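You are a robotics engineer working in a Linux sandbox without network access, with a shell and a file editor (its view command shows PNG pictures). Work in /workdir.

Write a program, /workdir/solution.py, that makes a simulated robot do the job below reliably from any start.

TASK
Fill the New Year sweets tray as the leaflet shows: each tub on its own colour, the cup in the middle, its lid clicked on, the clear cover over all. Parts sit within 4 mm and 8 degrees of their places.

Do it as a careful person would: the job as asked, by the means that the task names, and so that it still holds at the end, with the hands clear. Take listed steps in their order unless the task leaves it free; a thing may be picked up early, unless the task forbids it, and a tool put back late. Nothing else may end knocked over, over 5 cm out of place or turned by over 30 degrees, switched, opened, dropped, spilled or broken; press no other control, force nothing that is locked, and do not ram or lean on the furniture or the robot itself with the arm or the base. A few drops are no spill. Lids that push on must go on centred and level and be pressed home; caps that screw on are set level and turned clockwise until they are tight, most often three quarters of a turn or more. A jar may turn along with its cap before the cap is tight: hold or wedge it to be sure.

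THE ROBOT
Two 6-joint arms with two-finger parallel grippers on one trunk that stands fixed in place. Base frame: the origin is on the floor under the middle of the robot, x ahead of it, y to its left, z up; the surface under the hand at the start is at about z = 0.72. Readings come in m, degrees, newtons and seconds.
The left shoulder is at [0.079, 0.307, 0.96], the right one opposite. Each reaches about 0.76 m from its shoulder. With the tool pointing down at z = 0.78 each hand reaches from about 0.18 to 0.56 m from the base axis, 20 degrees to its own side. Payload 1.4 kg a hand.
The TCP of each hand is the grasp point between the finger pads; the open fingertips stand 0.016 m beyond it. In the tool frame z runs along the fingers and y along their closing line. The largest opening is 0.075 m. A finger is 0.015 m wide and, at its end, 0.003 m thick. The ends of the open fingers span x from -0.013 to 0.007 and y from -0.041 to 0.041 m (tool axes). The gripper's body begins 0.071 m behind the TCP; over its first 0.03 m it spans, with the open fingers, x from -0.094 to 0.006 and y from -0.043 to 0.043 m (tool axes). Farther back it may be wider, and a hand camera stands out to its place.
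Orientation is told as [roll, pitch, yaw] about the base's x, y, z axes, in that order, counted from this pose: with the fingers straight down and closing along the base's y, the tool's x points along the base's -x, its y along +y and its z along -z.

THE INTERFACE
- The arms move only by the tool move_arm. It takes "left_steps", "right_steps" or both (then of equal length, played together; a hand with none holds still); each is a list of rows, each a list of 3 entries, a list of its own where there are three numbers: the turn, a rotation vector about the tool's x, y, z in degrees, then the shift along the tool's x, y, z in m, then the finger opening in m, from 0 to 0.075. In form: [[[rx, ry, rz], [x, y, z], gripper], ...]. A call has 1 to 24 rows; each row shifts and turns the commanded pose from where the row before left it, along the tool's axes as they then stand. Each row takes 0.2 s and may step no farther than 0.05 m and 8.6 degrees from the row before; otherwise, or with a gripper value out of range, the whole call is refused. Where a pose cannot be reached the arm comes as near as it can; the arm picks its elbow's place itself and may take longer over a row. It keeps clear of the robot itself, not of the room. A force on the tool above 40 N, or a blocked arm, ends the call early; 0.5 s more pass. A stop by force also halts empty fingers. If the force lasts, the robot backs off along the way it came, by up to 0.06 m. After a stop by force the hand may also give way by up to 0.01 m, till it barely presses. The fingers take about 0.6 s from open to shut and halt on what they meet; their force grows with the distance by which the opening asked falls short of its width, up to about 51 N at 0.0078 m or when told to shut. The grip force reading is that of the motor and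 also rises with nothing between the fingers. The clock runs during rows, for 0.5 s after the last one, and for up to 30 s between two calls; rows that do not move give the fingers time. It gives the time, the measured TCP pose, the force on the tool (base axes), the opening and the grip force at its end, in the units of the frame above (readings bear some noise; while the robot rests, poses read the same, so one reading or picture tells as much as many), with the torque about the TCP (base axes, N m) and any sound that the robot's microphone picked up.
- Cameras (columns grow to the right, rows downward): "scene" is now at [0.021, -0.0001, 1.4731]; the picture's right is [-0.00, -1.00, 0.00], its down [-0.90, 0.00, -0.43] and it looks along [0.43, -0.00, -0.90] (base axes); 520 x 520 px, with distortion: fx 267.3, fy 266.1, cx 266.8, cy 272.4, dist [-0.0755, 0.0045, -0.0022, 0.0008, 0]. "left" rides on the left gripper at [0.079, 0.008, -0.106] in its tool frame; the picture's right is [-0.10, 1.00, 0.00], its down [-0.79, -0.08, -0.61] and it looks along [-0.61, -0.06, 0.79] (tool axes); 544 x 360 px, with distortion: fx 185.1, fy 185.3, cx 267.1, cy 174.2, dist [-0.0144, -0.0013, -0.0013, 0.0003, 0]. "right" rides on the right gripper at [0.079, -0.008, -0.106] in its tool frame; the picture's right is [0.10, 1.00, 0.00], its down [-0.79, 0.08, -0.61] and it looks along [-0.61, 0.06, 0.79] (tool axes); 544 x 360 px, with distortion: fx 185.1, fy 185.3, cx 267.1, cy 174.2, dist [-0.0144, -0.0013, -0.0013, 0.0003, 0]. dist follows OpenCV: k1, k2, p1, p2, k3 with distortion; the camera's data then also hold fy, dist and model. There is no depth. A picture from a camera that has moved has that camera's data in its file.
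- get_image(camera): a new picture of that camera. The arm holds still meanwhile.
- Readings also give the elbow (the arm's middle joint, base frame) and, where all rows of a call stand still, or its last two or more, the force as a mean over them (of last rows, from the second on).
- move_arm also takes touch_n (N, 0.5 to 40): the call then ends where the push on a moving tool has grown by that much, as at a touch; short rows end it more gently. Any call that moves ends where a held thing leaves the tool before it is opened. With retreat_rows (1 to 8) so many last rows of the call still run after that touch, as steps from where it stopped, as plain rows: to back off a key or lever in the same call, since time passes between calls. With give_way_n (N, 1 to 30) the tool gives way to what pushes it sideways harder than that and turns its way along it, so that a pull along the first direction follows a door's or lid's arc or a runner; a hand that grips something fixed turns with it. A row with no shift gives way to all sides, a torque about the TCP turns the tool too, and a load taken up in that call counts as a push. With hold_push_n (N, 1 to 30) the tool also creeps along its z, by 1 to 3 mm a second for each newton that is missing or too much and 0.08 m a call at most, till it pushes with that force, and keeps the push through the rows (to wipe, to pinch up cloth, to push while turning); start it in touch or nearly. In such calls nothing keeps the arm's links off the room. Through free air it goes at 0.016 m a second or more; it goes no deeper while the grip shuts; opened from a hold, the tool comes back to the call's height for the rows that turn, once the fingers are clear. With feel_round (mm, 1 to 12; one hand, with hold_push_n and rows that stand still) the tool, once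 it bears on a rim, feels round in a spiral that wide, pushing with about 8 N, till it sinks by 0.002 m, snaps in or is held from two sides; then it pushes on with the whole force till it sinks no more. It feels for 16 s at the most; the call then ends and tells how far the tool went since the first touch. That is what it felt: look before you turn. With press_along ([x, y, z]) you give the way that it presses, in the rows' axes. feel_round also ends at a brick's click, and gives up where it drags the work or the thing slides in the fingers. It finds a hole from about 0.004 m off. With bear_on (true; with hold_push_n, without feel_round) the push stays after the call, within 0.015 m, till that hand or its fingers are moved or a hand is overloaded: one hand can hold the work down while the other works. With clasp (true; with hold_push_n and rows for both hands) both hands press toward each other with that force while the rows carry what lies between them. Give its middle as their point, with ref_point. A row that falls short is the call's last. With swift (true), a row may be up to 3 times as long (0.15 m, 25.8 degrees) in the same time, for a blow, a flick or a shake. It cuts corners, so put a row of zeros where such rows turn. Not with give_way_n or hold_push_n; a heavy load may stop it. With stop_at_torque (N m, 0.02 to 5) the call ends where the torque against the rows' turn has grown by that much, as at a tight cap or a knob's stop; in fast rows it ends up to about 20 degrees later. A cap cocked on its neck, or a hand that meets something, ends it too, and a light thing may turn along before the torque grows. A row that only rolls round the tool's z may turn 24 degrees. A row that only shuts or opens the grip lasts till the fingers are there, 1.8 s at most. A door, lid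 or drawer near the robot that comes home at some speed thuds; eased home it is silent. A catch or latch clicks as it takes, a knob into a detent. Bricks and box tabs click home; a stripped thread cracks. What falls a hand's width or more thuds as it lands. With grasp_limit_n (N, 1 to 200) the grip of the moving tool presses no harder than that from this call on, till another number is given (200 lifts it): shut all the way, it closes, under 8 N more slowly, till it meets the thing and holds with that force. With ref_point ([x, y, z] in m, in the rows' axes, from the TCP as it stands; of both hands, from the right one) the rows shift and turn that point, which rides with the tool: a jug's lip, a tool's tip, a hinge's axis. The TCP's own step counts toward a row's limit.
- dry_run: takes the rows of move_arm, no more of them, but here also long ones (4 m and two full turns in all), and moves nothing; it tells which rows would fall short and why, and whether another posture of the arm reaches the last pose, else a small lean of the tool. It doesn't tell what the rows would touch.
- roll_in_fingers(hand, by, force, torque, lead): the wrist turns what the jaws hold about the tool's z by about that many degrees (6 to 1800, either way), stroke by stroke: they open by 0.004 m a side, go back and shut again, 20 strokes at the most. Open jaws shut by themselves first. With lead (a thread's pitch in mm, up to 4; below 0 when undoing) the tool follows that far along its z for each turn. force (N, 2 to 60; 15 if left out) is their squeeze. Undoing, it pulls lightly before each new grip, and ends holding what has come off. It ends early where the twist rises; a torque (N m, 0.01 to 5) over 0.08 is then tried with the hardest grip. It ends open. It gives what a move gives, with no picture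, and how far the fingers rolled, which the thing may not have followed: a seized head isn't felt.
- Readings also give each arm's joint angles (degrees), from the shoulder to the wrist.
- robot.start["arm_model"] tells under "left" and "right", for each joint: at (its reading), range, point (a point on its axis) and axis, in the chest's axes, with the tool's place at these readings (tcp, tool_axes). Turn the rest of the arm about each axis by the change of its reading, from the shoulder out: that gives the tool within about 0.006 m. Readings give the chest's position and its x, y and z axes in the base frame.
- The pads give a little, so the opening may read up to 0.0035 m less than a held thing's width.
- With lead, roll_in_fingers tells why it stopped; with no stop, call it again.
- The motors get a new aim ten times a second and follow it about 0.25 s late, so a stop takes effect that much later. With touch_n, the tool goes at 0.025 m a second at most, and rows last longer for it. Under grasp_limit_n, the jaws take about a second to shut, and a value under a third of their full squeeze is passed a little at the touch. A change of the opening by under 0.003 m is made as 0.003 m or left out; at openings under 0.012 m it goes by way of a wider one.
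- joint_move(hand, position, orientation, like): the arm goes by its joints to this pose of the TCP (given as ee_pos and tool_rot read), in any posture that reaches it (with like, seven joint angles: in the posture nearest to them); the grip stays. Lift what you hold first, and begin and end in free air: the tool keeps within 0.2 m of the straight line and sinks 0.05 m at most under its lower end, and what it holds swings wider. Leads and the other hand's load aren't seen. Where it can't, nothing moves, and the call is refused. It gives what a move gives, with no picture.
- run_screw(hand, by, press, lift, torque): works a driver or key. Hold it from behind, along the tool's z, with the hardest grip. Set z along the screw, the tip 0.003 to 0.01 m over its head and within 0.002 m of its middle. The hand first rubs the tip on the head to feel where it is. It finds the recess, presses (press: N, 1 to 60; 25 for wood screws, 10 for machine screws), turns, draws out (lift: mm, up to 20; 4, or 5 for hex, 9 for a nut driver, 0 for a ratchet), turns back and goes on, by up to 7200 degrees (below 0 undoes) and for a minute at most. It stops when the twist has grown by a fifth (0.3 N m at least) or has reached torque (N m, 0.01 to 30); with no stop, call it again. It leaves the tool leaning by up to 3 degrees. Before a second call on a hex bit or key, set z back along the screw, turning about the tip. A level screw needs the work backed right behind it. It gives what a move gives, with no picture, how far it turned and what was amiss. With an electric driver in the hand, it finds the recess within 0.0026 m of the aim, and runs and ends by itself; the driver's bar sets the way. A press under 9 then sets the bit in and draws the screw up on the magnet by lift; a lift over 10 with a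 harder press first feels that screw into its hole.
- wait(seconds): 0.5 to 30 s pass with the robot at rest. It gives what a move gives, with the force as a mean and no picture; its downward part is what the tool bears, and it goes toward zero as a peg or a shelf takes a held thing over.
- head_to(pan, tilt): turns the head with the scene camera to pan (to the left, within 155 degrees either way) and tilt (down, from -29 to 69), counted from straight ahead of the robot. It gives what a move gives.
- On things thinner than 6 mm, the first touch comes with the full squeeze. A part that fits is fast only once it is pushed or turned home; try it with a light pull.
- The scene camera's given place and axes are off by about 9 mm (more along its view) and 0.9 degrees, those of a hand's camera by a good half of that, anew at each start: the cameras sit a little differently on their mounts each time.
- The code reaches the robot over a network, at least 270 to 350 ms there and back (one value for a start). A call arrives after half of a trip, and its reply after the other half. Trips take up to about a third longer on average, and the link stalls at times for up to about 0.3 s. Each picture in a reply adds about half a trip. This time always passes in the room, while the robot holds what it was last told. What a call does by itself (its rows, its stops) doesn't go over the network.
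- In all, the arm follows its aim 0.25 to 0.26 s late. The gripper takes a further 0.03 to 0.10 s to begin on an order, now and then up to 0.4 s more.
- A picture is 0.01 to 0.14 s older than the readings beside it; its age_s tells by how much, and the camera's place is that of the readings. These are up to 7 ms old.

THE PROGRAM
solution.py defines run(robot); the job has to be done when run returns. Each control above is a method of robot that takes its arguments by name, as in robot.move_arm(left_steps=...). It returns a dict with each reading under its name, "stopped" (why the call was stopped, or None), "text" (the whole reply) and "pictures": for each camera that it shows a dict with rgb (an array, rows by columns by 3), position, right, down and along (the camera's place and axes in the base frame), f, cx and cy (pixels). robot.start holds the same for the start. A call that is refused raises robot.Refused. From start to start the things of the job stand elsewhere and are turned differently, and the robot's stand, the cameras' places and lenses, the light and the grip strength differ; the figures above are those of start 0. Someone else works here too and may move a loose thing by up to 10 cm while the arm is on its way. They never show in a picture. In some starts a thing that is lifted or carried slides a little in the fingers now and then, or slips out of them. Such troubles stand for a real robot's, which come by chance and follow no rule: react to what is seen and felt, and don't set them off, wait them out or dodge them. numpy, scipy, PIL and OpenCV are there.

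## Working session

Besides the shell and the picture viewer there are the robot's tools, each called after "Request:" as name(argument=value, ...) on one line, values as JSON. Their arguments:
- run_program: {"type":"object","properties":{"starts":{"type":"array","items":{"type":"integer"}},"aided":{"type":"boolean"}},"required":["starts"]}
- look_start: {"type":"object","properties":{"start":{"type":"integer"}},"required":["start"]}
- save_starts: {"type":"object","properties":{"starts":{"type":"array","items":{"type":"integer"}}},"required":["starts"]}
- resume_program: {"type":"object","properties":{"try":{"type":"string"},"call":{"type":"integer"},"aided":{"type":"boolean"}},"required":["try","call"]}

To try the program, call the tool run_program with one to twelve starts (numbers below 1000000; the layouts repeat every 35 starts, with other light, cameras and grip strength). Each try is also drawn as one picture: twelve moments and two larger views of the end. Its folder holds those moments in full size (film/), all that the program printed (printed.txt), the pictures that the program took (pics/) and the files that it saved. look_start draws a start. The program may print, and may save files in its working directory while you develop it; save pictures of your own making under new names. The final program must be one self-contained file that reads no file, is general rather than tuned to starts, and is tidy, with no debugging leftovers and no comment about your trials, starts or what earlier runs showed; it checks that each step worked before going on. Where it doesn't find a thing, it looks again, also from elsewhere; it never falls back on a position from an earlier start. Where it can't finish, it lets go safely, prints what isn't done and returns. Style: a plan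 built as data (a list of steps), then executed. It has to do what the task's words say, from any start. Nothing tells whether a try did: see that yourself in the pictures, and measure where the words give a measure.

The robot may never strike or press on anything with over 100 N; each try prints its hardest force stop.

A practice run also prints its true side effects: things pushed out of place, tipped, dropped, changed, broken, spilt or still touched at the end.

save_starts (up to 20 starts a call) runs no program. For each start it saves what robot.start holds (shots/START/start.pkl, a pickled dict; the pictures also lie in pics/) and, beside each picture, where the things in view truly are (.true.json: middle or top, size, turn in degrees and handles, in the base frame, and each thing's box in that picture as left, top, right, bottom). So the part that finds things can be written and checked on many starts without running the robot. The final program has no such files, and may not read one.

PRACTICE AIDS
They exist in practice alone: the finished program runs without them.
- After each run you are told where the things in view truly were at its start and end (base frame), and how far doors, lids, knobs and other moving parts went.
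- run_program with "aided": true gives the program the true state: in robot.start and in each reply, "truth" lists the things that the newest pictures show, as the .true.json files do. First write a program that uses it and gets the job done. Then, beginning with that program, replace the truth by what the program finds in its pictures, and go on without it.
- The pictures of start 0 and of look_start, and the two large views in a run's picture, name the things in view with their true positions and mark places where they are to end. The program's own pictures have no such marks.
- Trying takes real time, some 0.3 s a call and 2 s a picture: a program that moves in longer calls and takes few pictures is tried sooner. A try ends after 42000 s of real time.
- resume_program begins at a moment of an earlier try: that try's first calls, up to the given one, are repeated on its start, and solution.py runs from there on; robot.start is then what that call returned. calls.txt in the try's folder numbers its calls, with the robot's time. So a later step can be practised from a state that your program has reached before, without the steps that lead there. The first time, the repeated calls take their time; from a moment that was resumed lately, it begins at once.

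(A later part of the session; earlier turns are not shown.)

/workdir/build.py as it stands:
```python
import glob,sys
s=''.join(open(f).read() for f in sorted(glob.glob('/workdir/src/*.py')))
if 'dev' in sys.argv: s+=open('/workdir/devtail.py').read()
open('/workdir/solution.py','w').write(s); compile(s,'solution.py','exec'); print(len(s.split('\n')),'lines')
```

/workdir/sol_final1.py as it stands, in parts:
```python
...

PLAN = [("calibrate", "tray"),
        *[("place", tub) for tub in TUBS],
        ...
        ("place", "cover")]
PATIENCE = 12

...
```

Request:
run_program(starts=[1000,1001,1002,1003,1004,1005,1006,1007,1008,1009,1010,1011])

```text
start 1000: the program ran to its end; ended at 877 s after 610 calls; force stops 0; side effects: none; picture: runs/026_start1000/film.png
truly, at the start (base frame, m): lacquer sweets tray middle [0.52, 0.073, 0.729], turned -87.0 degrees; candied kumquat tub middle [0.347, -0.174, 0.737], turned 89.0 degrees; coconut ribbon tub middle [0.327, -0.048, 0.737], turned -143.0 degrees; pumpkin seed tub middle [0.519, -0.108, 0.737], turned 8.0 degrees; candied ginger tub middle [0.61, -0.206, 0.737], turned 163.0 degrees; candied tamarind tub middle [0.608, -0.092, 0.737], turned -2.0 degrees; lotus seed tub middle [0.499, -0.224, 0.737], turned 143.0 degrees; melon seed cup middle [0.354, 0.099, 0.743], turned -111.0 degrees; clear tray cover middle [0.509, 0.33, 0.759], turned -92.0 degrees; gold cup lid middle [0.595, 0.198, 0.725], turned 180.0 degrees; small coffee glass middle [0.437, -0.41, 0.759], turned -90.0 degrees; coffee serving board middle [0.465, -0.62, 0.729], turned -90.0 degrees; small coffee glass middle [0.525, -0.415, 0.759], turned -90.0 degrees; blue phin cup middle [0.49, -0.33, 0.75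], turned -90.0 degrees; red phin cup middle [0.585, -0.515, 0.75], turned -90.0 degrees; small coffee glass middle [0.613, -0.42, 0.759], turned -90.0 degrees
truly, at the end (base frame, m): lacquer sweets tray middle [0.521, 0.073, 0.729], turned -87.0 degrees; candied kumquat tub middle [0.524, 0.013, 0.744], turned -87.0 degrees; coconut ribbon tub middle [0.574, 0.046, 0.744], turned -28.0 degrees; pumpkin seed tub middle [0.57, 0.105, 0.744], turned 33.0 degrees; candied ginger tub middle [0.518, 0.133, 0.744], turned 93.0 degrees; candied tamarind tub middle [0.467, 0.101, 0.744], turned 152.0 degrees; lotus seed tub middle [0.47, 0.041, 0.744], turned -147.0 degrees; melon seed cup middle [0.52, 0.073, 0.75], turned -125.0 degrees; clear tray cover middle [0.521, 0.072, 0.766], turned -165.0 degrees; gold cup lid middle [0.52, 0.073, 0.773], turned -179.0 degrees; small coffee glass middle [0.437, -0.41, 0.759], turned -90.0 degrees; coffee serving board middle [0.465, -0.62, 0.729], turned -90.0 degrees; blue phin cup middle [0.49, -0.33, 0.75], turned -90.0 degrees; small coffee glass middle [0.525, -0.415, 0.759], turned -90.0 degrees

start 1001: the program ran to its end; ended at 746 s after 522 calls; force stops 0; side effects: none; picture: runs/026_start1001/film.png
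truly, at the start (base frame, m): lacquer sweets tray middle [0.451, -0.073, 0.729], turned -90.0 degrees; candied kumquat tub middle [0.259, -0.302, 0.737], turned 84.0 degrees; coconut ribbon tub middle [0.325, -0.464, 0.737], turned -32.0 degrees; pumpkin seed tub middle [0.41, -0.232, 0.737], turned 61.0 degrees; candied ginger tub middle [0.561, -0.374, 0.737], turned 178.0 degrees; candied tamarind tub middle [0.55, -0.253, 0.737], turned 3.0 degrees; lotus seed tub middle [0.446, -0.375, 0.737], turned 167.0 degrees; melon seed cup middle [0.283, -0.087, 0.743], turned -3.0 degrees; clear tray cover middle [0.428, 0.157, 0.759], turned -90.0 degrees; gold cup lid middle [0.271, 0.038, 0.725], turned -179.0 degrees; blue phin cup middle [0.44, -0.48, 0.75], turned -90.0 degrees; small coffee glass middle [0.387, -0.56, 0.759], turned -90.0 degrees; gold phin lid middle [0.545, -0.48, 0.737], turned -90.0 degrees; small coffee glass middle [0.475, -0.565, 0.759], turned -90.0 degrees; sweets tray leaflet middle [0.707, -0.354, 0.853], turned -90.0 degrees; small coffee glass middle [0.563, -0.57, 0.759], turned -90.0 degrees
truly, at the end (base frame, m): lacquer sweets tray middle [0.451, -0.072, 0.729], turned -90.0 degrees; candied kumquat tub middle [0.45, -0.133, 0.744], turned -91.0 degrees; coconut ribbon tub middle [0.502, -0.102, 0.744], turned -30.0 degrees; pumpkin seed tub middle [0.503, -0.042, 0.744], turned 30.0 degrees; candied ginger tub middle [0.452, -0.012, 0.744], turned 90.0 degrees; candied tamarind tub middle [0.399, -0.042, 0.744], turned 150.0 degrees; lotus seed tub middle [0.398, -0.102, 0.744], turned -151.0 degrees; melon seed cup middle [0.45, -0.073, 0.75], turned -102.0 degrees; clear tray cover middle [0.45, -0.074, 0.766], turned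 149.0 degrees; gold cup lid middle [0.45, -0.073, 0.773], turned -43.0 degrees; small coffee glass middle [0.387, -0.56, 0.759], turned -90.0 degrees; blue phin cup middle [0.44, -0.48, 0.75], turned -90.0 degrees; brass clamp frame middle [0.183, 0.72, 0.732], turned -90.0 degrees; frame rest middle [0.183, 0.72, 0.725], turned -90.0 degrees; small coffee glass middle [0.475, -0.565, 0.759], turned -90.0 degrees; gold phin lid middle [0.545, -0.48, 0.737], turned -90.0 degrees

start 1002: the program ran to its end; ended at 911 s after 638 calls; force stops 0; side effects: none; picture: runs/026_start1002/film.png
truly, at the start (base frame, m): lacquer sweets tray middle [0.51, 0.08, 0.729], turned -90.0 degrees; candied kumquat tub middle [0.316, 0.059, 0.737], turned 105.0 degrees; coconut ribbon tub middle [0.341, -0.091, 0.737], turned -85.0 degrees; pumpkin seed tub middle [0.337, -0.246, 0.737], turned -89.0 degrees; candied ginger tub middle [0.606, -0.214, 0.737], turned -179.0 degrees; candied tamarind tub middle [0.613, -0.107, 0.737], turned 11.0 degrees; lotus seed tub middle [0.502, -0.073, 0.737], turned -75.0 degrees; melon seed cup middle [0.313, 0.158, 0.743], turned 94.0 degrees; clear tray cover middle [0.44, 0.329, 0.759], turned -91.0 degrees; gold cup lid middle [0.593, 0.223, 0.725], turned -176.0 degrees; blue phin cup middle [0.49, -0.33, 0.75], turned -90.0 degrees; small coffee glass middle [0.437, -0.41, 0.759], turned -90.0 degrees; gold phin lid middle [0.595, -0.33, 0.737], turned -90.0 degrees; small coffee glass middle [0.525, -0.415, 0.759], turned -90.0 degrees; small coffee glass middle [0.613, -0.42, 0.759], turned -90.0 degrees; lantern leaflet middle [0.736, 0.22, 0.853], turned 90.0 degrees
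truly, at the end (base frame, m): lacquer sweets tray middle [0.51, 0.08, 0.729], turned -90.0 degrees; candied kumquat tub middle [0.511, 0.019, 0.744], turned -90.0 degrees; coconut ribbon tub middle [0.563, 0.05, 0.744], turned -30.0 degrees; pumpkin seed tub middle [0.563, 0.11, 0.744], turned 30.0 degrees; candied ginger tub middle [0.51, 0.14, 0.744], turned 91.0 degrees; candied tamarind tub middle [0.459, 0.111, 0.744], turned 150.0 degrees; lotus seed tub middle [0.458, 0.05, 0.744], turned -150.0 degrees; melon seed cup middle [0.51, 0.079, 0.75], turned -51.0 degrees; clear tray cover middle [0.511, 0.078, 0.766], turned 153.0 degrees; gold cup lid middle [0.51, 0.079, 0.773], turned -176.0 degrees; small coffee glass middle [0.437, -0.41, 0.759], turned -90.0 degrees; coffee serving board middle [0.465, -0.62, 0.729], turned -90.0 degrees; blue phin cup middle [0.49, -0.33, 0.75], turned -90.0 degrees; small coffee glass middle [0.525, -0.415, 0.759], turned -90.0 degrees; red phin cup middle [0.585, -0.515, 0.75], turned -90.0 degrees

start 1003: the program ran to its end; ended at 763 s after 519 calls; force stops 0; side effects: none; picture: runs/026_start1003/film.png
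truly, at the start (base frame, m): lacquer sweets tray middle [0.51, -0.07, 0.729], turned -90.0 degrees; candied kumquat tub middle [0.304, -0.365, 0.737], turned -149.0 degrees; coconut ribbon tub middle [0.475, -0.238, 0.737], turned 179.0 degrees; pumpkin seed tub middle [0.314, -0.247, 0.737], turned -135.0 degrees; candied ginger tub middle [0.619, -0.373, 0.737], turned -180.0 degrees; candied tamarind tub middle [0.558, -0.236, 0.737], turned 13.0 degrees; lotus seed tub middle [0.451, -0.36, 0.737], turned 157.0 degrees; melon seed cup middle [0.275, -0.045, 0.743], turned -160.0 degrees; clear tray cover middle [0.51, 0.17, 0.759], turned -90.0 degrees; gold cup lid middle [0.595, 0.048, 0.725], turned 180.0 degrees; blue phin cup middle [0.49, -0.48, 0.75], turned -90.0 degrees; small coffee glass middle [0.437, -0.56, 0.759], turned -90.0 degrees
truly, at the end (base frame, m): lacquer sweets tray middle [0.511, -0.07, 0.729], turned -90.0 degrees; candied kumquat tub middle [0.511, -0.13, 0.744], turned -90.0 degrees; coconut ribbon tub middle [0.563, -0.1, 0.744], turned -30.0 degrees; pumpkin seed tub middle [0.562, -0.04, 0.744], turned 30.0 degrees; candied ginger tub middle [0.512, -0.009, 0.744], turned 89.0 degrees; candied tamarind tub middle [0.459, -0.039, 0.744], turned 150.0 degrees; lotus seed tub middle [0.458, -0.099, 0.744], turned -150.0 degrees; melon seed cup middle [0.512, -0.07, 0.75], turned 164.0 degrees; clear tray cover middle [0.511, -0.072, 0.766], turned 180.0 degrees; gold cup lid middle [0.512, -0.07, 0.773], turned 152.0 degrees; brass clamp frame middle [0.233, 0.72, 0.732], turned -90.0 degrees; frame rest middle [0.233, 0.72, 0.725], turned -90.0 degrees; small coffee glass middle [0.437, -0.56, 0.759], turned -90.0 degrees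; blue phin cup middle [0.49, -0.48, 0.75], turned -90.0 degrees; small coffee glass middle [0.525, -0.565, 0.759], turned -90.0 degrees; mailer leaflet middle [0.567, 0.505, 0.853], turned 90.0 degrees

start 1004: the program ran to its end; ended at 886 s after 546 calls; force stops 0; side effects: none; picture: runs/026_start1004/film.png
truly, at the start (base frame, m): lacquer sweets tray middle [0.46, 0.08, 0.729], turned -90.0 degrees; candied kumquat tub middle [0.459, -0.091, 0.737], turned -16.0 degrees; coconut ribbon tub middle [0.289, -0.054, 0.737], turned 80.0 degrees; pumpkin seed tub middle [0.232, -0.181, 0.737], turned -171.0 degrees; candied ginger tub middle [0.556, -0.225, 0.737], turned 162.0 degrees; candied tamarind tub middle [0.556, -0.088, 0.737], turned 96.0 degrees; lotus seed tub middle [0.456, -0.211, 0.737], turned -147.0 degrees; melon seed cup middle [0.385, 0.198, 0.743], turned -90.0 degrees; clear tray cover middle [0.451, 0.322, 0.759], turned -91.0 degrees; gold cup lid middle [0.302, 0.09, 0.725], turned -157.0 degrees; blue phin cup middle [0.44, -0.33, 0.75], turned -90.0 degrees; small coffee glass middle [0.387, -0.41, 0.759], turned -90.0 degrees; gold phin lid middle [0.545, -0.33, 0.737], turned -90.0 degrees; small coffee glass middle [0.475, -0.415, 0.759], turned -90.0 degrees; sweets tray leaflet middle [0.716, -0.2, 0.853], turned -90.0 degrees; small coffee glass middle [0.563, -0.42, 0.759], turned -90.0 degrees
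truly, at the end (base frame, m): lacquer sweets tray middle [0.46, 0.08, 0.729], turned -90.0 degrees; candied kumquat tub middle [0.46, 0.019, 0.744], turned -90.0 degrees; coconut ribbon tub middle [0.511, 0.05, 0.744], turned -30.0 degrees; pumpkin seed tub middle [0.511, 0.109, 0.744], turned 30.0 degrees; candied ginger tub middle [0.46, 0.14, 0.744], turned 90.0 degrees; candied tamarind tub middle [0.408, 0.11, 0.744], turned 150.0 degrees; lotus seed tub middle [0.408, 0.05, 0.744], turned -150.0 degrees; melon seed cup middle [0.462, 0.08, 0.75], turned 176.0 degrees; clear tray cover middle [0.46, 0.078, 0.766], turned 104.0 degrees; gold cup lid middle [0.462, 0.08, 0.773], turned 72.0 degrees; small coffee glass middle [0.387, -0.41, 0.759], turned -90.0 degrees; coffee serving board middle [0.415, -0.62, 0.729], turned -90.0 degrees; small coffee glass middle [0.475, -0.415, 0.759], turned -90.0 degrees; blue phin cup middle [0.44, -0.33, 0.75], turned -90.0 degrees; mailer leaflet middle [0.517, 0.655, 0.853], turned 90.0 degrees; red phin cup middle [0.535, -0.515, 0.75], turned -90.0 degrees
place white tub: the white tub is not where it was seen

start 1005: the program ran to its end; ended at 786 s after 541 calls; force stops 0; side effects: none; picture: runs/026_start1005/film.png
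truly, at the start (base frame, m): lacquer sweets tray middle [0.46, -0.02, 0.729], turned -90.0 degrees; candied kumquat tub middle [0.327, -0.244, 0.737], turned -158.0 degrees; coconut ribbon tub middle [0.273, 0.051, 0.737], turned -73.0 degrees; pumpkin seed tub middle [0.442, -0.189, 0.737], turned 125.0 degrees; candied ginger tub middle [0.562, -0.329, 0.737], turned 166.0 degrees; candied tamarind tub middle [0.56, -0.22, 0.737], turned 16.0 degrees; lotus seed tub middle [0.438, -0.317, 0.737], turned 165.0 degrees; melon seed cup middle [0.279, -0.132, 0.743], turned 47.0 degrees; clear tray cover middle [0.321, 0.21, 0.759], turned -94.0 degrees; gold cup lid middle [0.522, 0.146, 0.725], turned -164.0 degrees; blue phin cup middle [0.44, -0.43, 0.75], turned -90.0 degrees; gold phin lid middle [0.545, -0.43, 0.737], turned -90.0 degrees; small coffee glass middle [0.387, -0.51, 0.759], turned -90.0 degrees; sweets tray leaflet middle [0.716, -0.3, 0.853], turned -90.0 degrees; small coffee glass middle [0.475, -0.515, 0.759], turned -90.0 degrees; small coffee glass middle [0.563, -0.52, 0.759], turned -90.0 degrees
truly, at the end (base frame, m): lacquer sweets tray middle [0.46, -0.02, 0.729], turned -90.0 degrees; candied kumquat tub middle [0.46, -0.08, 0.744], turned -90.0 degrees; coconut ribbon tub middle [0.511, -0.05, 0.744], turned -30.0 degrees; pumpkin seed tub middle [0.513, 0.009, 0.744], turned 30.0 degrees; candied ginger tub middle [0.461, 0.04, 0.744], turned 90.0 degrees; candied tamarind tub middle [0.407, 0.009, 0.744], turned 151.0 degrees; lotus seed tub middle [0.408, -0.051, 0.744], turned -150.0 degrees; melon seed cup middle [0.46, -0.02, 0.75], turned 86.0 degrees; clear tray cover middle [0.46, -0.021, 0.766], turned 131.0 degrees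; gold cup lid middle [0.46, -0.02, 0.773], turned -169.0 degrees; small coffee glass middle [0.387, -0.51, 0.759], turned -90.0 degrees; blue phin cup middle [0.44, -0.43, 0.75], turned -90.0 degrees; small coffee glass middle [0.475, -0.515, 0.759], turned -90.0 degrees; mailer leaflet middle [0.517, 0.555, 0.853], turned 90.0 degrees; coffee serving board middle [0.415, -0.72, 0.729], turned -90.0 degrees; gold phin lid middle [0.545, -0.43, 0.737], turned -90.0 degrees

start 1006: the program ran to its end; ended at 796 s after 525 calls; force stops 0; side effects: none; picture: runs/026_start1006/film.png
truly, at the start (base frame, m): lacquer sweets tray middle [0.46, 0.08, 0.729], turned -90.0 degrees; candied kumquat tub middle [0.266, -0.096, 0.737], turned 23.0 degrees; coconut ribbon tub middle [0.244, 0.024, 0.737], turned 17.0 degrees; pumpkin seed tub middle [0.489, -0.089, 0.737], turned 94.0 degrees; candied ginger tub middle [0.556, -0.211, 0.737], turned 178.0 degrees; candied tamarind tub middle [0.37, -0.202, 0.737], turned -167.0 degrees; lotus seed tub middle [0.479, -0.214, 0.737], turned 177.0 degrees; melon seed cup middle [0.288, 0.142, 0.743], turned 16.0 degrees; clear tray cover middle [0.46, 0.32, 0.759], turned -90.0 degrees; gold cup lid middle [0.545, 0.198, 0.725], turned 180.0 degrees; blue phin cup middle [0.44, -0.33, 0.75], turned -90.0 degrees; small coffee glass middle [0.387, -0.41, 0.759], turned -90.0 degrees; gold phin lid middle [0.545, -0.33, 0.737], turned -90.0 degrees; small coffee glass middle [0.475, -0.415, 0.759], turned -90.0 degrees; sweets tray leaflet middle [0.716, -0.2, 0.853], turned -90.0 degrees; small coffee glass middle [0.563, -0.42, 0.759], turned -90.0 degrees
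truly, at the end (base frame, m): lacquer sweets tray middle [0.46, 0.08, 0.729], turned -90.0 degrees; candied kumquat tub middle [0.461, 0.02, 0.744], turned -90.0 degrees; coconut ribbon tub middle [0.512, 0.051, 0.744], turned -30.0 degrees; pumpkin seed tub middle [0.513, 0.11, 0.744], turned 31.0 degrees; candied ginger tub middle [0.461, 0.14, 0.744], turned 89.0 degrees; candied tamarind tub middle [0.408, 0.11, 0.744], turned 150.0 degrees; lotus seed tub middle [0.408, 0.051, 0.744], turned -150.0 degrees; melon seed cup middle [0.46, 0.08, 0.75], turned -66.0 degrees; clear tray cover middle [0.461, 0.079, 0.766], turned 105.0 degrees; gold cup lid middle [0.46, 0.08, 0.773], turned -163.0 degrees; small coffee glass middle [0.387, -0.41, 0.759], turned -90.0 degrees; coffee serving board middle [0.415, -0.62, 0.729], turned -90.0 degrees; small coffee glass middle [0.475, -0.415, 0.759], turned -90.0 degrees; blue phin cup middle [0.44, -0.33, 0.75], turned -90.0 degrees; red phin cup middle [0.535, -0.515, 0.75], turned -90.0 degrees; mailer leaflet middle [0.516, 0.655, 0.853], turned 90.0 degrees

start 1007: the program ran to its end; ended at 891 s after 594 calls; force stops 0; side effects: none; picture: runs/026_start1007/film.png
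truly, at the start (base frame, m): lacquer sweets tray middle [0.51, 0.08, 0.729], turned -90.0 degrees; candied kumquat tub middle [0.386, -0.092, 0.737], turned 57.0 degrees; coconut ribbon tub middle [0.446, -0.223, 0.737], turned 139.0 degrees; pumpkin seed tub middle [0.522, -0.091, 0.737], turned -2.0 degrees; candied ginger tub middle [0.262, -0.147, 0.737], turned -20.0 degrees; candied tamarind tub middle [0.606, -0.116, 0.737], turned -159.0 degrees; lotus seed tub middle [0.582, -0.228, 0.737], turned 62.0 degrees; melon seed cup middle [0.306, 0.055, 0.743], turned 71.0 degrees; clear tray cover middle [0.507, 0.326, 0.759], turned -90.0 degrees; gold cup lid middle [0.595, 0.198, 0.725], turned 180.0 degrees; blue phin cup middle [0.49, -0.33, 0.75], turned -90.0 degrees; small coffee glass middle [0.437, -0.41, 0.759], turned -90.0 degrees; gold phin lid middle [0.595, -0.33, 0.737], turned -90.0 degrees; small coffee glass middle [0.525, -0.415, 0.759], turned -90.0 degrees; small coffee glass middle [0.613, -0.42, 0.759], turned -90.0 degrees; sweets tray leaflet middle [0.766, -0.2, 0.853], turned -90.0 degrees
truly, at the end (base frame, m): lacquer sweets tray middle [0.511, 0.08, 0.729], turned -90.0 degrees; candied kumquat tub middle [0.511, 0.019, 0.744], turned -90.0 degrees; coconut ribbon tub middle [0.562, 0.05, 0.744], turned -30.0 degrees; pumpkin seed tub middle [0.563, 0.11, 0.744], turned 31.0 degrees; candied ginger tub middle [0.512, 0.14, 0.744], turned 90.0 degrees; candied tamarind tub middle [0.459, 0.111, 0.744], turned 150.0 degrees; lotus seed tub middle [0.458, 0.051, 0.744], turned -150.0 degrees; melon seed cup middle [0.509, 0.081, 0.75], turned 49.0 degrees; clear tray cover middle [0.511, 0.079, 0.766], turned 142.0 degrees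; gold cup lid middle [0.509, 0.081, 0.773], turned 167.0 degrees; small coffee glass middle [0.437, -0.41, 0.759], turned -90.0 degrees; coffee serving board middle [0.465, -0.62, 0.729], turned -90.0 degrees; blue phin cup middle [0.49, -0.33, 0.75], turned -90.0 degrees; small coffee glass middle [0.525, -0.415, 0.759], turned -90.0 degrees; red phin cup middle [0.585, -0.515, 0.75], turned -90.0 degrees

start 1008: the program ran to its end; ended at 1109 s after 661 calls; force stops 0; side effects: none; picture: runs/026_start1008/film.png
truly, at the start (base frame, m): lacquer sweets tray middle [0.51, 0.03, 0.729], turned -90.0 degrees; candied kumquat tub middle [0.378, -0.237, 0.737], turned -107.0 degrees; coconut ribbon tub middle [0.438, -0.142, 0.737], turned 179.0 degrees; pumpkin seed tub middle [0.57, -0.128, 0.737], turned 3.0 degrees; candied ginger tub middle [0.618, -0.27, 0.737], turned -175.0 degrees; candied tamarind tub middle [0.337, -0.107, 0.737], turned 97.0 degrees; lotus seed tub middle [0.528, -0.248, 0.737], turned 166.0 degrees; melon seed cup middle [0.326, -0.005, 0.743], turned 152.0 degrees; clear tray cover middle [0.332, 0.276, 0.759], turned 84.0 degrees; gold cup lid middle [0.547, 0.304, 0.725], turned -106.0 degrees; blue phin cup middle [0.49, -0.38, 0.75], turned -90.0 degrees; small coffee glass middle [0.437, -0.46, 0.759], turned -90.0 degrees; small coffee glass middle [0.525, -0.465, 0.759], turned -90.0 degrees; gold phin lid middle [0.595, -0.38, 0.737], turned -90.0 degrees; small coffee glass middle [0.613, -0.47, 0.759], turned -90.0 degrees
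truly, at the end (base frame, m): lacquer sweets tray middle [0.51, 0.03, 0.729], turned -90.0 degrees; candied kumquat tub middle [0.378, -0.237, 0.737], turned -107.0 degrees; coconut ribbon tub middle [0.438, -0.142, 0.737], turned 179.0 degrees; pumpkin seed tub middle [0.57, -0.128, 0.737], turned 3.0 degrees; candied ginger tub middle [0.618, -0.27, 0.737], turned -175.0 degrees; candied tamarind tub middle [0.337, -0.107, 0.737], turned 97.0 degrees; lotus seed tub middle [0.528, -0.248, 0.737], turned 166.0 degrees; melon seed cup middle [0.326, -0.005, 0.743], turned 152.0 degrees; clear tray cover middle [0.332, 0.276, 0.759], turned 84.0 degrees; gold cup lid middle [0.547, 0.304, 0.725], turned -106.0 degrees; small coffee glass middle [0.437, -0.46, 0.759], turned -90.0 degrees; blue phin cup middle [0.49, -0.38, 0.75], turned -90.0 degrees; small coffee glass middle [0.525, -0.465, 0.759], turned -90.0 degrees; coffee serving board middle [0.465, -0.67, 0.729], turned -90.0 degrees; mailer leaflet middle [0.567, 0.605, 0.853], turned 90.0 degrees
calibrate tray: the tray has moved during the calibration
calibrate tray: the tray has moved during the calibration
calibrate tray: the tray has moved during the calibration
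calibrate tray: the tray has moved during the calibration
calibrate tray: the tray has moved during the calibration
calibrate tray: the tray has moved during the calibration
calibrate tray: the tray has moved during the calibration
calibrate tray: the tray has moved during the calibration
calibrate tray: the tray has moved during the calibration
calibrate tray: the tray has moved during the calibration
calibrate tray: the tray has moved during the calibration
calibrate tray: the tray has moved during the calibration
not done: calibrate tray
not done: place green tub
not done: place pink tub
not done: place orange tub
not done: place white tub
not done: place brown tub
not done: place yellow tub
not done: place cup
not done: place lid
not done: click lid
not done: place cover

start 1009: the program ran to its end; ended at 761 s after 535 calls; force stops 0; side effects: none; picture: runs/026_start1009/film.png
truly, at the start (base frame, m): lacquer sweets tray middle [0.51, -0.02, 0.729], turned -90.0 degrees; candied kumquat tub middle [0.334, -0.287, 0.737], turned 179.0 degrees; coconut ribbon tub middle [0.338, -0.125, 0.737], turned -38.0 degrees; pumpkin seed tub middle [0.518, -0.192, 0.737], turned 12.0 degrees; candied ginger tub middle [0.615, -0.301, 0.737], turned 170.0 degrees; candied tamarind tub middle [0.598, -0.181, 0.737], turned 0.0 degrees; lotus seed tub middle [0.533, -0.3, 0.737], turned -174.0 degrees; melon seed cup middle [0.353, -0.015, 0.743], turned 151.0 degrees; clear tray cover middle [0.508, 0.215, 0.759], turned -90.0 degrees; gold cup lid middle [0.298, 0.118, 0.725], turned -116.0 degrees; mailer leaflet middle [0.567, 0.555, 0.853], turned 90.0 degrees; blue phin cup middle [0.49, -0.43, 0.75], turned -90.0 degrees; brass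 clamp frame middle [0.233, 0.77, 0.732], turned -90.0 degrees; small coffee glass middle [0.437, -0.51, 0.759], turned -90.0 degrees; gold phin lid middle [0.595, -0.43, 0.737], turned -90.0 degrees; small coffee glass middle [0.525, -0.515, 0.759], turned -90.0 degrees
truly, at the end (base frame, m): lacquer sweets tray middle [0.51, -0.02, 0.729], turned -90.0 degrees; candied kumquat tub middle [0.51, -0.079, 0.744], turned -90.0 degrees; coconut ribbon tub middle [0.562, -0.05, 0.744], turned -30.0 degrees; pumpkin seed tub middle [0.562, 0.01, 0.744], turned 30.0 degrees; candied ginger tub middle [0.51, 0.04, 0.744], turned 90.0 degrees; candied tamarind tub middle [0.458, 0.01, 0.744], turned 150.0 degrees; lotus seed tub middle [0.458, -0.05, 0.744], turned -150.0 degrees; melon seed cup middle [0.51, -0.021, 0.75], turned -85.0 degrees; clear tray cover middle [0.511, -0.021, 0.766], turned 176.0 degrees; gold cup lid middle [0.51, -0.021, 0.773], turned -70.0 degrees; small coffee glass middle [0.437, -0.51, 0.759], turned -90.0 degrees; brass clamp frame middle [0.233, 0.77, 0.732], turned -90.0 degrees; blue phin cup middle [0.49, -0.43, 0.75], turned -90.0 degrees; frame rest middle [0.233, 0.77, 0.725], turned -90.0 degrees; small coffee glass middle [0.525, -0.515, 0.759], turned -90.0 degrees; coffee serving board middle [0.465, -0.72, 0.729], turned -90.0 degrees
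place lid: the lid does not sit right

start 1010: the program ran to its end; ended at 778 s after 533 calls; force stops 0; side effects: none; picture: runs/026_start1010/film.png
truly, at the start (base frame, m): lacquer sweets tray middle [0.474, 0.017, 0.729], turned -90.0 degrees; candied kumquat tub middle [0.229, -0.277, 0.737], turned 28.0 degrees; coconut ribbon tub middle [0.427, -0.28, 0.737], turned -81.0 degrees; pumpkin seed tub middle [0.248, 0.096, 0.737], turned -108.0 degrees; candied ginger tub middle [0.521, -0.279, 0.737], turned -4.0 degrees; candied tamarind tub middle [0.538, -0.151, 0.737], turned 54.0 degrees; lotus seed tub middle [0.308, -0.102, 0.737], turned -90.0 degrees; melon seed cup middle [0.385, 0.148, 0.743], turned -90.0 degrees; clear tray cover middle [0.46, 0.27, 0.759], turned -90.0 degrees; gold cup lid middle [0.545, 0.148, 0.725], turned 180.0 degrees; blue phin cup middle [0.44, -0.38, 0.75], turned -90.0 degrees; mailer leaflet middle [0.517, 0.605, 0.853], turned 90.0 degrees; small coffee glass middle [0.387, -0.46, 0.759], turned -90.0 degrees; gold phin lid middle [0.545, -0.38, 0.737], turned -90.0 degrees; small coffee glass middle [0.475, -0.465, 0.759], turned -90.0 degrees; sweets tray leaflet middle [0.716, -0.25, 0.853], turned -90.0 degrees
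truly, at the end (base frame, m): lacquer sweets tray middle [0.474, 0.017, 0.729], turned -90.0 degrees; candied kumquat tub middle [0.474, -0.043, 0.744], turned -90.0 degrees; coconut ribbon tub middle [0.525, -0.013, 0.744], turned -30.0 degrees; pumpkin seed tub middle [0.526, 0.046, 0.744], turned 30.0 degrees; candied ginger tub middle [0.473, 0.077, 0.744], turned 90.0 degrees; candied tamarind tub middle [0.423, 0.048, 0.744], turned 150.0 degrees; lotus seed tub middle [0.421, -0.013, 0.744], turned -150.0 degrees; melon seed cup middle [0.473, 0.017, 0.75], turned -169.0 degrees; clear tray cover middle [0.473, 0.016, 0.766], turned 85.0 degrees; gold cup lid middle [0.473, 0.017, 0.773], turned 153.0 degrees; small coffee glass middle [0.387, -0.46, 0.759], turned -90.0 degrees; blue phin cup middle [0.44, -0.38, 0.75], turned -90.0 degrees; small coffee glass middle [0.475, -0.465, 0.759], turned -90.0 degrees; coffee serving board middle [0.415, -0.67, 0.729], turned -90.0 degrees; mailer leaflet middle [0.517, 0.605, 0.853], turned 90.0 degrees; red phin cup middle [0.535, -0.565, 0.75], turned -90.0 degrees

start 1011: the program ran to its end; ended at 847 s after 585 calls; force stops 0; side effects: none; picture: runs/026_start1011/film.png
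truly, at the start (base frame, m): lacquer sweets tray middle [0.46, 0.08, 0.729], turned -90.0 degrees; candied kumquat tub middle [0.269, -0.173, 0.737], turned 179.0 degrees; coconut ribbon tub middle [0.393, -0.128, 0.737], turned 3.0 degrees; pumpkin seed tub middle [0.277, -0.057, 0.737], turned 102.0 degrees; candied ginger tub middle [0.466, -0.152, 0.737], turned 178.0 degrees; candied tamarind tub middle [0.558, -0.146, 0.737], turned 6.0 degrees; lotus seed tub middle [0.433, -0.242, 0.737], turned -86.0 degrees; melon seed cup middle [0.254, 0.06, 0.743], turned 48.0 degrees; clear tray cover middle [0.46, 0.32, 0.759], turned -90.0 degrees; gold cup lid middle [0.545, 0.198, 0.725], turned 180.0 degrees; blue phin cup middle [0.44, -0.33, 0.75], turned -90.0 degrees; small coffee glass middle [0.387, -0.41, 0.759], turned -90.0 degrees; gold phin lid middle [0.545, -0.33, 0.737], turned -90.0 degrees; lantern leaflet middle [0.686, 0.22, 0.853], turned 90.0 degrees; small coffee glass middle [0.475, -0.415, 0.759], turned -90.0 degrees; sweets tray leaflet middle [0.716, -0.2, 0.853], turned -90.0 degrees
truly, at the end (base frame, m): lacquer sweets tray middle [0.46, 0.08, 0.729], turned -90.0 degrees; candied kumquat tub middle [0.461, 0.019, 0.744], turned -89.0 degrees; coconut ribbon tub middle [0.512, 0.051, 0.744], turned -30.0 degrees; pumpkin seed tub middle [0.511, 0.11, 0.744], turned 30.0 degrees; candied ginger tub middle [0.461, 0.139, 0.744], turned 90.0 degrees; candied tamarind tub middle [0.408, 0.11, 0.744], turned 150.0 degrees; lotus seed tub middle [0.408, 0.05, 0.744], turned -150.0 degrees; melon seed cup middle [0.461, 0.079, 0.75], turned -1.0 degrees; clear tray cover middle [0.46, 0.078, 0.766], turned 104.0 degrees; gold cup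 lid middle [0.461, 0.079, 0.773], turned -177.0 degrees; small coffee glass middle [0.387, -0.41, 0.759], turned -90.0 degrees; coffee serving board middle [0.415, -0.62, 0.729], turned -90.0 degrees; small coffee glass middle [0.475, -0.415, 0.759], turned -90.0 degrees; blue phin cup middle [0.44, -0.33, 0.75], turned -90.0 degrees; red phin cup middle [0.535, -0.515, 0.75], turned -90.0 degrees; mailer leaflet middle [0.517, 0.655, 0.853], turned 90.0 degrees
```

```bash
cd /workdir && python build.py dev && sed -i 's/^PATIENCE = 12/PATIENCE = 2/; s/^PLAN = \[("calibrate", "tray"),$/PLAN = [("calibrate", "tray")]\n_ = [/' solution.py && grep -n -A3 "^PLAN" solution.py
```

```text
1679 lines
1585:PLAN = [("calibrate", "tray")]
1586-_ = [
1587-        *[("place", tub) for tub in TUBS],
1588-        ("place", "cup"),
```

Request:
run_program(starts=[1008], aided=true)

```text
start 1008: the program ran to its end; ended at 199 s after 121 calls; force stops 0; side effects: none; picture: runs/027_start1008/film.png
truly, at the start (base frame, m): lacquer sweets tray middle [0.51, 0.03, 0.729], turned -90.0 degrees; candied kumquat tub middle [0.378, -0.237, 0.737], turned -107.0 degrees; coconut ribbon tub middle [0.438, -0.142, 0.737], turned 179.0 degrees; pumpkin seed tub middle [0.57, -0.128, 0.737], turned 3.0 degrees; candied ginger tub middle [0.618, -0.27, 0.737], turned -175.0 degrees; candied tamarind tub middle [0.337, -0.107, 0.737], turned 97.0 degrees; lotus seed tub middle [0.528, -0.248, 0.737], turned 166.0 degrees; melon seed cup middle [0.326, -0.005, 0.743], turned 152.0 degrees; clear tray cover middle [0.332, 0.276, 0.759], turned 84.0 degrees; gold cup lid middle [0.547, 0.304, 0.725], turned -106.0 degrees; blue phin cup middle [0.49,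 -0.38, 0.75], turned -90.0 degrees; small coffee glass middle [0.437, -0.46, 0.759], turned -90.0 degrees; small coffee glass middle [0.525, -0.465, 0.759], turned -90.0 degrees; gold phin lid middle [0.595, -0.38, 0.737], turned -90.0 degrees; small coffee glass middle [0.613, -0.47, 0.759], turned -90.0 degrees
truly, at the end (base frame, m): lacquer sweets tray middle [0.51, 0.03, 0.729], turned -90.0 degrees; candied kumquat tub middle [0.378, -0.237, 0.737], turned -107.0 degrees; coconut ribbon tub middle [0.438, -0.142, 0.737], turned 179.0 degrees; pumpkin seed tub middle [0.57, -0.128, 0.737], turned 3.0 degrees; candied ginger tub middle [0.618, -0.27, 0.737], turned -175.0 degrees; candied tamarind tub middle [0.337, -0.107, 0.737], turned 97.0 degrees; lotus seed tub middle [0.528, -0.248, 0.737], turned 166.0 degrees; melon seed cup middle [0.326, -0.005, 0.743], turned 152.0 degrees; clear tray cover middle [0.332, 0.276, 0.759], turned 84.0 degrees; gold cup lid middle [0.547, 0.304, 0.725], turned -106.0 degrees; small coffee glass middle [0.437, -0.46, 0.759], turned -90.0 degrees; blue phin cup middle [0.49, -0.38, 0.75], turned -90.0 degrees; brass clamp frame middle [0.233, 0.82, 0.732], turned -90.0 degrees; small coffee glass middle [0.525, -0.465, 0.759], turned -90.0 degrees; coffee serving board middle [0.465, -0.67, 0.729], turned -90.0 degrees; mailer leaflet middle [0.567, 0.605, 0.853], turned 90.0 degrees
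calibrate tray: the tray has moved during the calibration
calibrate tray: the tray has moved during the calibration
not done: calibrate tray
```

```bash
cd /workdir; grep 'cal ag' runs/027_start1008/log.txt | head -60; cat runs/027_start1008/printed.txt | head -40
```

```text
[13]  cal ag 0.92 worst 1.2 err [4.9, 3.7, 0.5] yaw 1.1 tilt 0.0/0 true [0.51, 0.03, 0.729] -90.0
[16]  cal ag 0.96 worst 1.6 err [-1.9, 6.1, 0.5] yaw 0.4 tilt 0.0/0 true [0.51, 0.03, 0.729] -90.0
[20]  cal ag 0.91 worst 2.4 err [-4.4, 7.0, 0.5] yaw 0.6 tilt 0.0/0 true [0.51, 0.03, 0.729] -90.0
[24]  cal ag 0.95 worst 1.8 err [-3.3, 6.9, 0.5] yaw 0.5 tilt 0.0/0 true [0.51, 0.03, 0.729] -90.0
[28]  cal ag 0.95 worst 1.9 err [-4.0, 7.7, 0.5] yaw 0.5 tilt 0.0/0 true [0.51, 0.03, 0.729] -90.0
[32]  cal ag 0.88 worst 2.1 err [-3.8, 7.7, 0.5] yaw 0.3 tilt 0.0/0 true [0.51, 0.03, 0.729] -90.0
[32]  cal ag 1.0 worst 2.4 err [-4.1, 8.0, 0.5] yaw 0.3 tilt 0.0/0 true [0.51, 0.03, 0.729] -90.0
[40]  cal ag 0.95 worst 2.5 err [-4.3, 7.3, 0.5] yaw 0.2 tilt 0.0/0 true [0.51, 0.03, 0.729] -90.0
[44]  cal ag 0.92 worst 3.1 err [4.0, 21.7, 0.5] yaw 2.1 tilt 0.0/0 true [0.51, 0.03, 0.729] -90.0
[48]  cal ag 0.95 worst 3.2 err [3.0, 19.3, 0.5] yaw 2.1 tilt 0.0/0 true [0.51, 0.03, 0.729] -90.0
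[51]  cal ag 0.97 worst 7.1 err [3.1, 19.8, 0.5] yaw 2.0 tilt 0.0/0 true [0.51, 0.03, 0.729] -90.0
[57]  cal ag 0.87 worst 7.6 err [3.7, 20.5, 0.5] yaw 2.3 tilt 0.0/0 true [0.51, 0.03, 0.729] -90.0
[61]  cal ag 0.99 worst 8.5 err [3.6, 19.8, 0.5] yaw 2.4 tilt 0.0/0 true [0.51, 0.03, 0.729] -90.0
[61]  cal ag 0.99 worst 8.7 err [3.5, 19.1, 0.5] yaw 2.6 tilt 0.0/0 true [0.51, 0.03, 0.729] -90.0
[72]  cal ag 0.94 worst 1.9 err [-1.1, 9.6, 0.5] yaw 2.5 tilt 0.0/0 true [0.51, 0.03, 0.729] -90.0
[76]  cal ag 0.98 worst 1.8 err [-1.2, 9.4, 0.5] yaw 2.1 tilt 0.0/0 true [0.51, 0.03, 0.729] -90.0
[80]  cal ag 0.99 worst 2.0 err [0.6, 11.7, 0.5] yaw 1.1 tilt 0.0/0 true [0.51, 0.03, 0.729] -90.0
[84]  cal ag 0.96 worst 2.8 err [0.8, 12.3, 0.5] yaw 1.2 tilt 0.0/0 true [0.51, 0.03, 0.729] -90.0
[87]  cal ag 0.95 worst 2.9 err [0.5, 13.2, 0.5] yaw 1.1 tilt 0.0/0 true [0.51, 0.03, 0.729] -90.0
[90]  cal ag 0.9 worst 3.0 err [0.6, 13.0, 0.5] yaw 1.1 tilt 0.0/0 true [0.51, 0.03, 0.729] -90.0
[90]  cal ag 1.0 worst 3.1 err [0.5, 13.1, 0.5] yaw 1.1 tilt 0.0/0 true [0.51, 0.03, 0.729] -90.0
[98]  cal ag 0.89 worst 3.1 err [0.2, 12.3, 0.5] yaw 1.0 tilt 0.0/0 true [0.51, 0.03, 0.729] -90.0
[102]  cal ag 0.94 worst 3.2 err [2.2, 15.6, 0.5] yaw 1.5 tilt 0.0/0 true [0.51, 0.03, 0.729] -90.0
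[105]  cal ag 0.92 worst 5.8 err [-1.5, 9.3, 0.5] yaw 0.6 tilt 0.0/0 true [0.51, 0.03, 0.729] -90.0
[108]  cal ag 0.86 worst 7.6 err [2.4, 15.9, 0.5] yaw 1.5 tilt 0.0/0 true [0.51, 0.03, 0.729] -90.0
[112]  cal ag 0.88 worst 8.4 err [2.9, 16.7, 0.5] yaw 1.7 tilt 0.0/0 true [0.51, 0.03, 0.729] -90.0
[116]  cal ag 0.98 worst 10.1 err [3.9, 18.2, 0.5] yaw 2.1 tilt 0.0/0 true [0.51, 0.03, 0.729] -90.0
[116]  cal ag 0.97 worst 10.1 err [3.9, 18.1, 0.5] yaw 2.1 tilt 0.0/0 true [0.51, 0.03, 0.729] -90.0
calibrate tray: the tray has moved during the calibration
calibrate tray: the tray has moved during the calibration
not done: calibrate tray
```

```bash
cd /workdir; cat src/d_arm.py
```

```text
# ---------------------------------------------------------------- an arm

class Arm:
    """One arm. Its poses are the true ones of the TCP, as far as the calibration knows them."""

    def __init__(self, robot, hand):
        self.robot, self.hand, self.reply = robot, hand, robot.start
        self.told_mount = inverse(self.reading) @ View(robot.get_image(camera=hand)["pictures"][hand]).pose
        self.home = standing(0.17, 0.47 * SIDE[hand], 0.93, 50 * SIDE[hand]) @ DOWN
        self.errors = np.zeros(12)  # six joint offsets, then the change of the camera's mount
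        self.sightings, self.fingertips = [], None
        self.refusals = []  # poses that the robot has said it would not reach
        self.order = FULL_OPENING
        self.has_heard_snap = False

    @property
    def reading(self):
        roll, pitch, yaw = self.reply[f"{self.hand}_tool_rot"]
        return standing(*self.reply[f"{self.hand}_ee_pos"], yaw) @ turn("y", pitch) @ turn("x", roll) @ DOWN

    @property
    def pose(self):
        return self.offset(self.reading, self.errors[:6])

    @property
    def opening(self):
        return self.reply[f"{self.hand}_opening"]

    @property
    def mount(self):
        return nudged(self.told_mount, self.errors[6:])

    def offset(self, pose, angles):
        """Where the tool would be with these angles added to the joints."""
        joints = joint_angles(self.hand, pose)[0]
        return tool_pose(self.hand, joints + angles) @ inverse(tool_pose(self.hand, joints)) @ pose

    def send(self, rows, **options):
        """Play the rows. Returns whether none of them has fallen short."""
        for first in range(0, len(rows), 24):
            self.reply = self.robot.move_arm(**{f"{self.hand}_steps": rows[first:first + 24]}, **options)
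            self.has_heard_snap |= "snap" in str(self.reply.get("heard"))
            if self.reply["stopped"]:
                raise Trouble(self.reply["stopped"])
            if any("out of reach" in key for key in self.reply):
                return False
        return True

    def rows(self, poses, stride, degrees=8):
        """Rows through the poses. They are reckoned from where the hand has got to, which makes up for its lag."""
        stations = [self.reading]
        for pose in poses:
            last = stations[-1]
            change = difference(self.offset(pose, -self.errors[:6]), last)
            count = int(max(norm(change[:3]) / stride, norm(change[3:]) / degrees)) + 1
            stations += [nudged(last, change * (k + 1) / count) for k in range(count)]
        steps = difference(inverse(stations[:-1]) @ stations[1:], shift())
        return [[step[3:].tolist(), step[:3].tolist(), self.order] for step in steps]

    def can_follow(self, poses):
        rows = self.rows(poses[np.linspace(0, len(poses) - 1, 20).round().astype(int)], 1, 180)
        return not any("fall short" in key for key in self.robot.dry_run(**{f"{self.hand}_steps": rows}))

    def refuses(self, pose):
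        """Whether the hand is known not to get down to the pose; from close by, a dry run tells."""
        if is_near(self.pose, pose, 0.07, 40) and not self.can_follow(shift(z=[HOVER, 0]) @ pose):
            self.refusals.append(pose)
        return any(is_near(pose, refused, 0.012, 2) for refused in self.refusals)

    def follow(self, poses, stride=0.03):
        return self.send(self.rows(poses, stride))

    def settle(self, pose, tolerance=0.003, passes=4):
        """Go to the pose and correct until the hand is there. Returns how far off it stays."""
        for _ in range(passes):
            miss = difference(pose, self.pose)
            if norm(miss[:2]) < tolerance and abs(miss[2]) < 2 * tolerance and norm(miss[3:]) < 0.5 + 400 * tolerance:
                break
            self.follow([pose])
        return norm(pose[:3, 3] - self.pose[:3, 3])

    def sink(self, pose, push=0.014):
        """Go down to the pose, but yield once the command is push beyond a halted hand. Returns the height left.

        The steps are short and never turn back, since friction in the joints would throw the hand aside.
        """
        surplus = -0.008
        for _ in range(40):
            before, change = self.pose, 0.6 * difference(pose, self.pose)
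            left = before[2, 3] - pose[2, 3]
            if left < 0.0012 or surplus > push:
                break
            step = min(np.clip(left / 5, 0.004, 0.008), left + 0.0005)
            change[2] = -step
            self.follow([nudged(before, change)])
            shortfall = step - (before[2, 3] - self.pose[2, 3])
            surplus = surplus + shortfall if shortfall > 0.4 * step else 0.0
        return self.pose[2, 3] - pose[2, 3]

    def rise(self, height):
        """Go straight up, as far as the arm reaches."""
        poses = shift(z=np.linspace(0, height, 8)) @ self.pose
        reachable = poses[joint_angles(self.hand, poses)[1] < 0.513]
        if len(reachable):
            self.settle(reachable[-1])

    def grip(self, opening, force=200):
        if min(opening, FULL_OPENING) != self.order:
            self.order = min(opening, FULL_OPENING)
            self.send([[[0, 0, 0], [0, 0, 0], self.order]] * 2, grasp_limit_n=force)

    def holds(self, shape):
        return 0.85 * shape.width < self.opening < shape.width + 0.01

    def wait(self):
        self.reply = self.robot.wait(seconds=1.5)

    def look(self):
        view = View(self.robot.get_image(camera=self.hand)["pictures"][self.hand])
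        view.reading = view.pose @ inverse(self.told_mount)
        view.tool = self.offset(view.reading, self.errors[:6])
        view.pose = view.tool @ self.mount
        view.blockers = [PLATFORM, *solids_of([(gripper(round(1000 * self.opening) + 3), view.tool)])]
        return view

    def find_fingers(self, views):
        """Measure the fingertips in the camera's frame; they alone stay dark in all the pictures."""
        view = View(dict(views[0].picture, rgb=np.max([view.picture["rgb"] for view in views], 0)))
        view.pose, fingers = self.mount, gripper(round(1000 * FULL_OPENING))
        pose = search(view, fingers, shift(), 0.009, 0.0015, heights=span(-0.009, 0.009, 0.003))
        pose, agreement = fit(view, fingers, pose, [0.004] * 3 + [0.3] * 3)
        if agreement < 0.6:
            raise Trouble(f"the {self.hand} camera does not show the fingers clearly")
        self.fingertips = (inverse(view.pose) @ pose)[:3, 3]

    def misfit(self, errors, tray):
        """How badly these errors explain the sightings, in standard deviations."""
        mount, misses = nudged(self.told_mount, errors[6:]), []
        if self.sightings:
            joints, seen = map(np.array, zip(*self.sightings))
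            found = tool_pose(self.hand, joints + errors[:6]) @ mount @ seen
            misses += list(difference(found, tray) / ([0.0006] * 3 + [0.25] * 3))
        if self.fingertips is not None:
            misses.append(carried(mount, self.fingertips[None])[0] / 0.0005)
        return np.concatenate([[], *misses])


def solve_errors(arms, tray):
    """Fit the arms' errors and the tray's pose to the sightings. Returns that pose and the worst misfit."""
    spread = np.array(([1.5] * 6 + [0.005] * 3 + [0.6] * 3) * len(arms) + [0.02, 0.02, 2.0])

    def unpack(values):
        *errors, (x, y, yaw) = np.split(values * spread, 12 * np.arange(1, len(arms) + 1))
        return errors, nudged(tray, np.array([x, y, 0, 0, 0, yaw]))

    def misfits(values):
        errors, pose = unpack(values)
        return np.concatenate([arm.misfit(own, pose) for arm, own in zip(arms, errors)] + [values])

    result = least_squares(misfits, np.zeros(len(spread)), ftol=1e-3)
    errors, pose = unpack(result.x)
    for arm, own in zip(arms, errors):
        arm.errors = own
    return pose, np.abs(result.fun).max()
```

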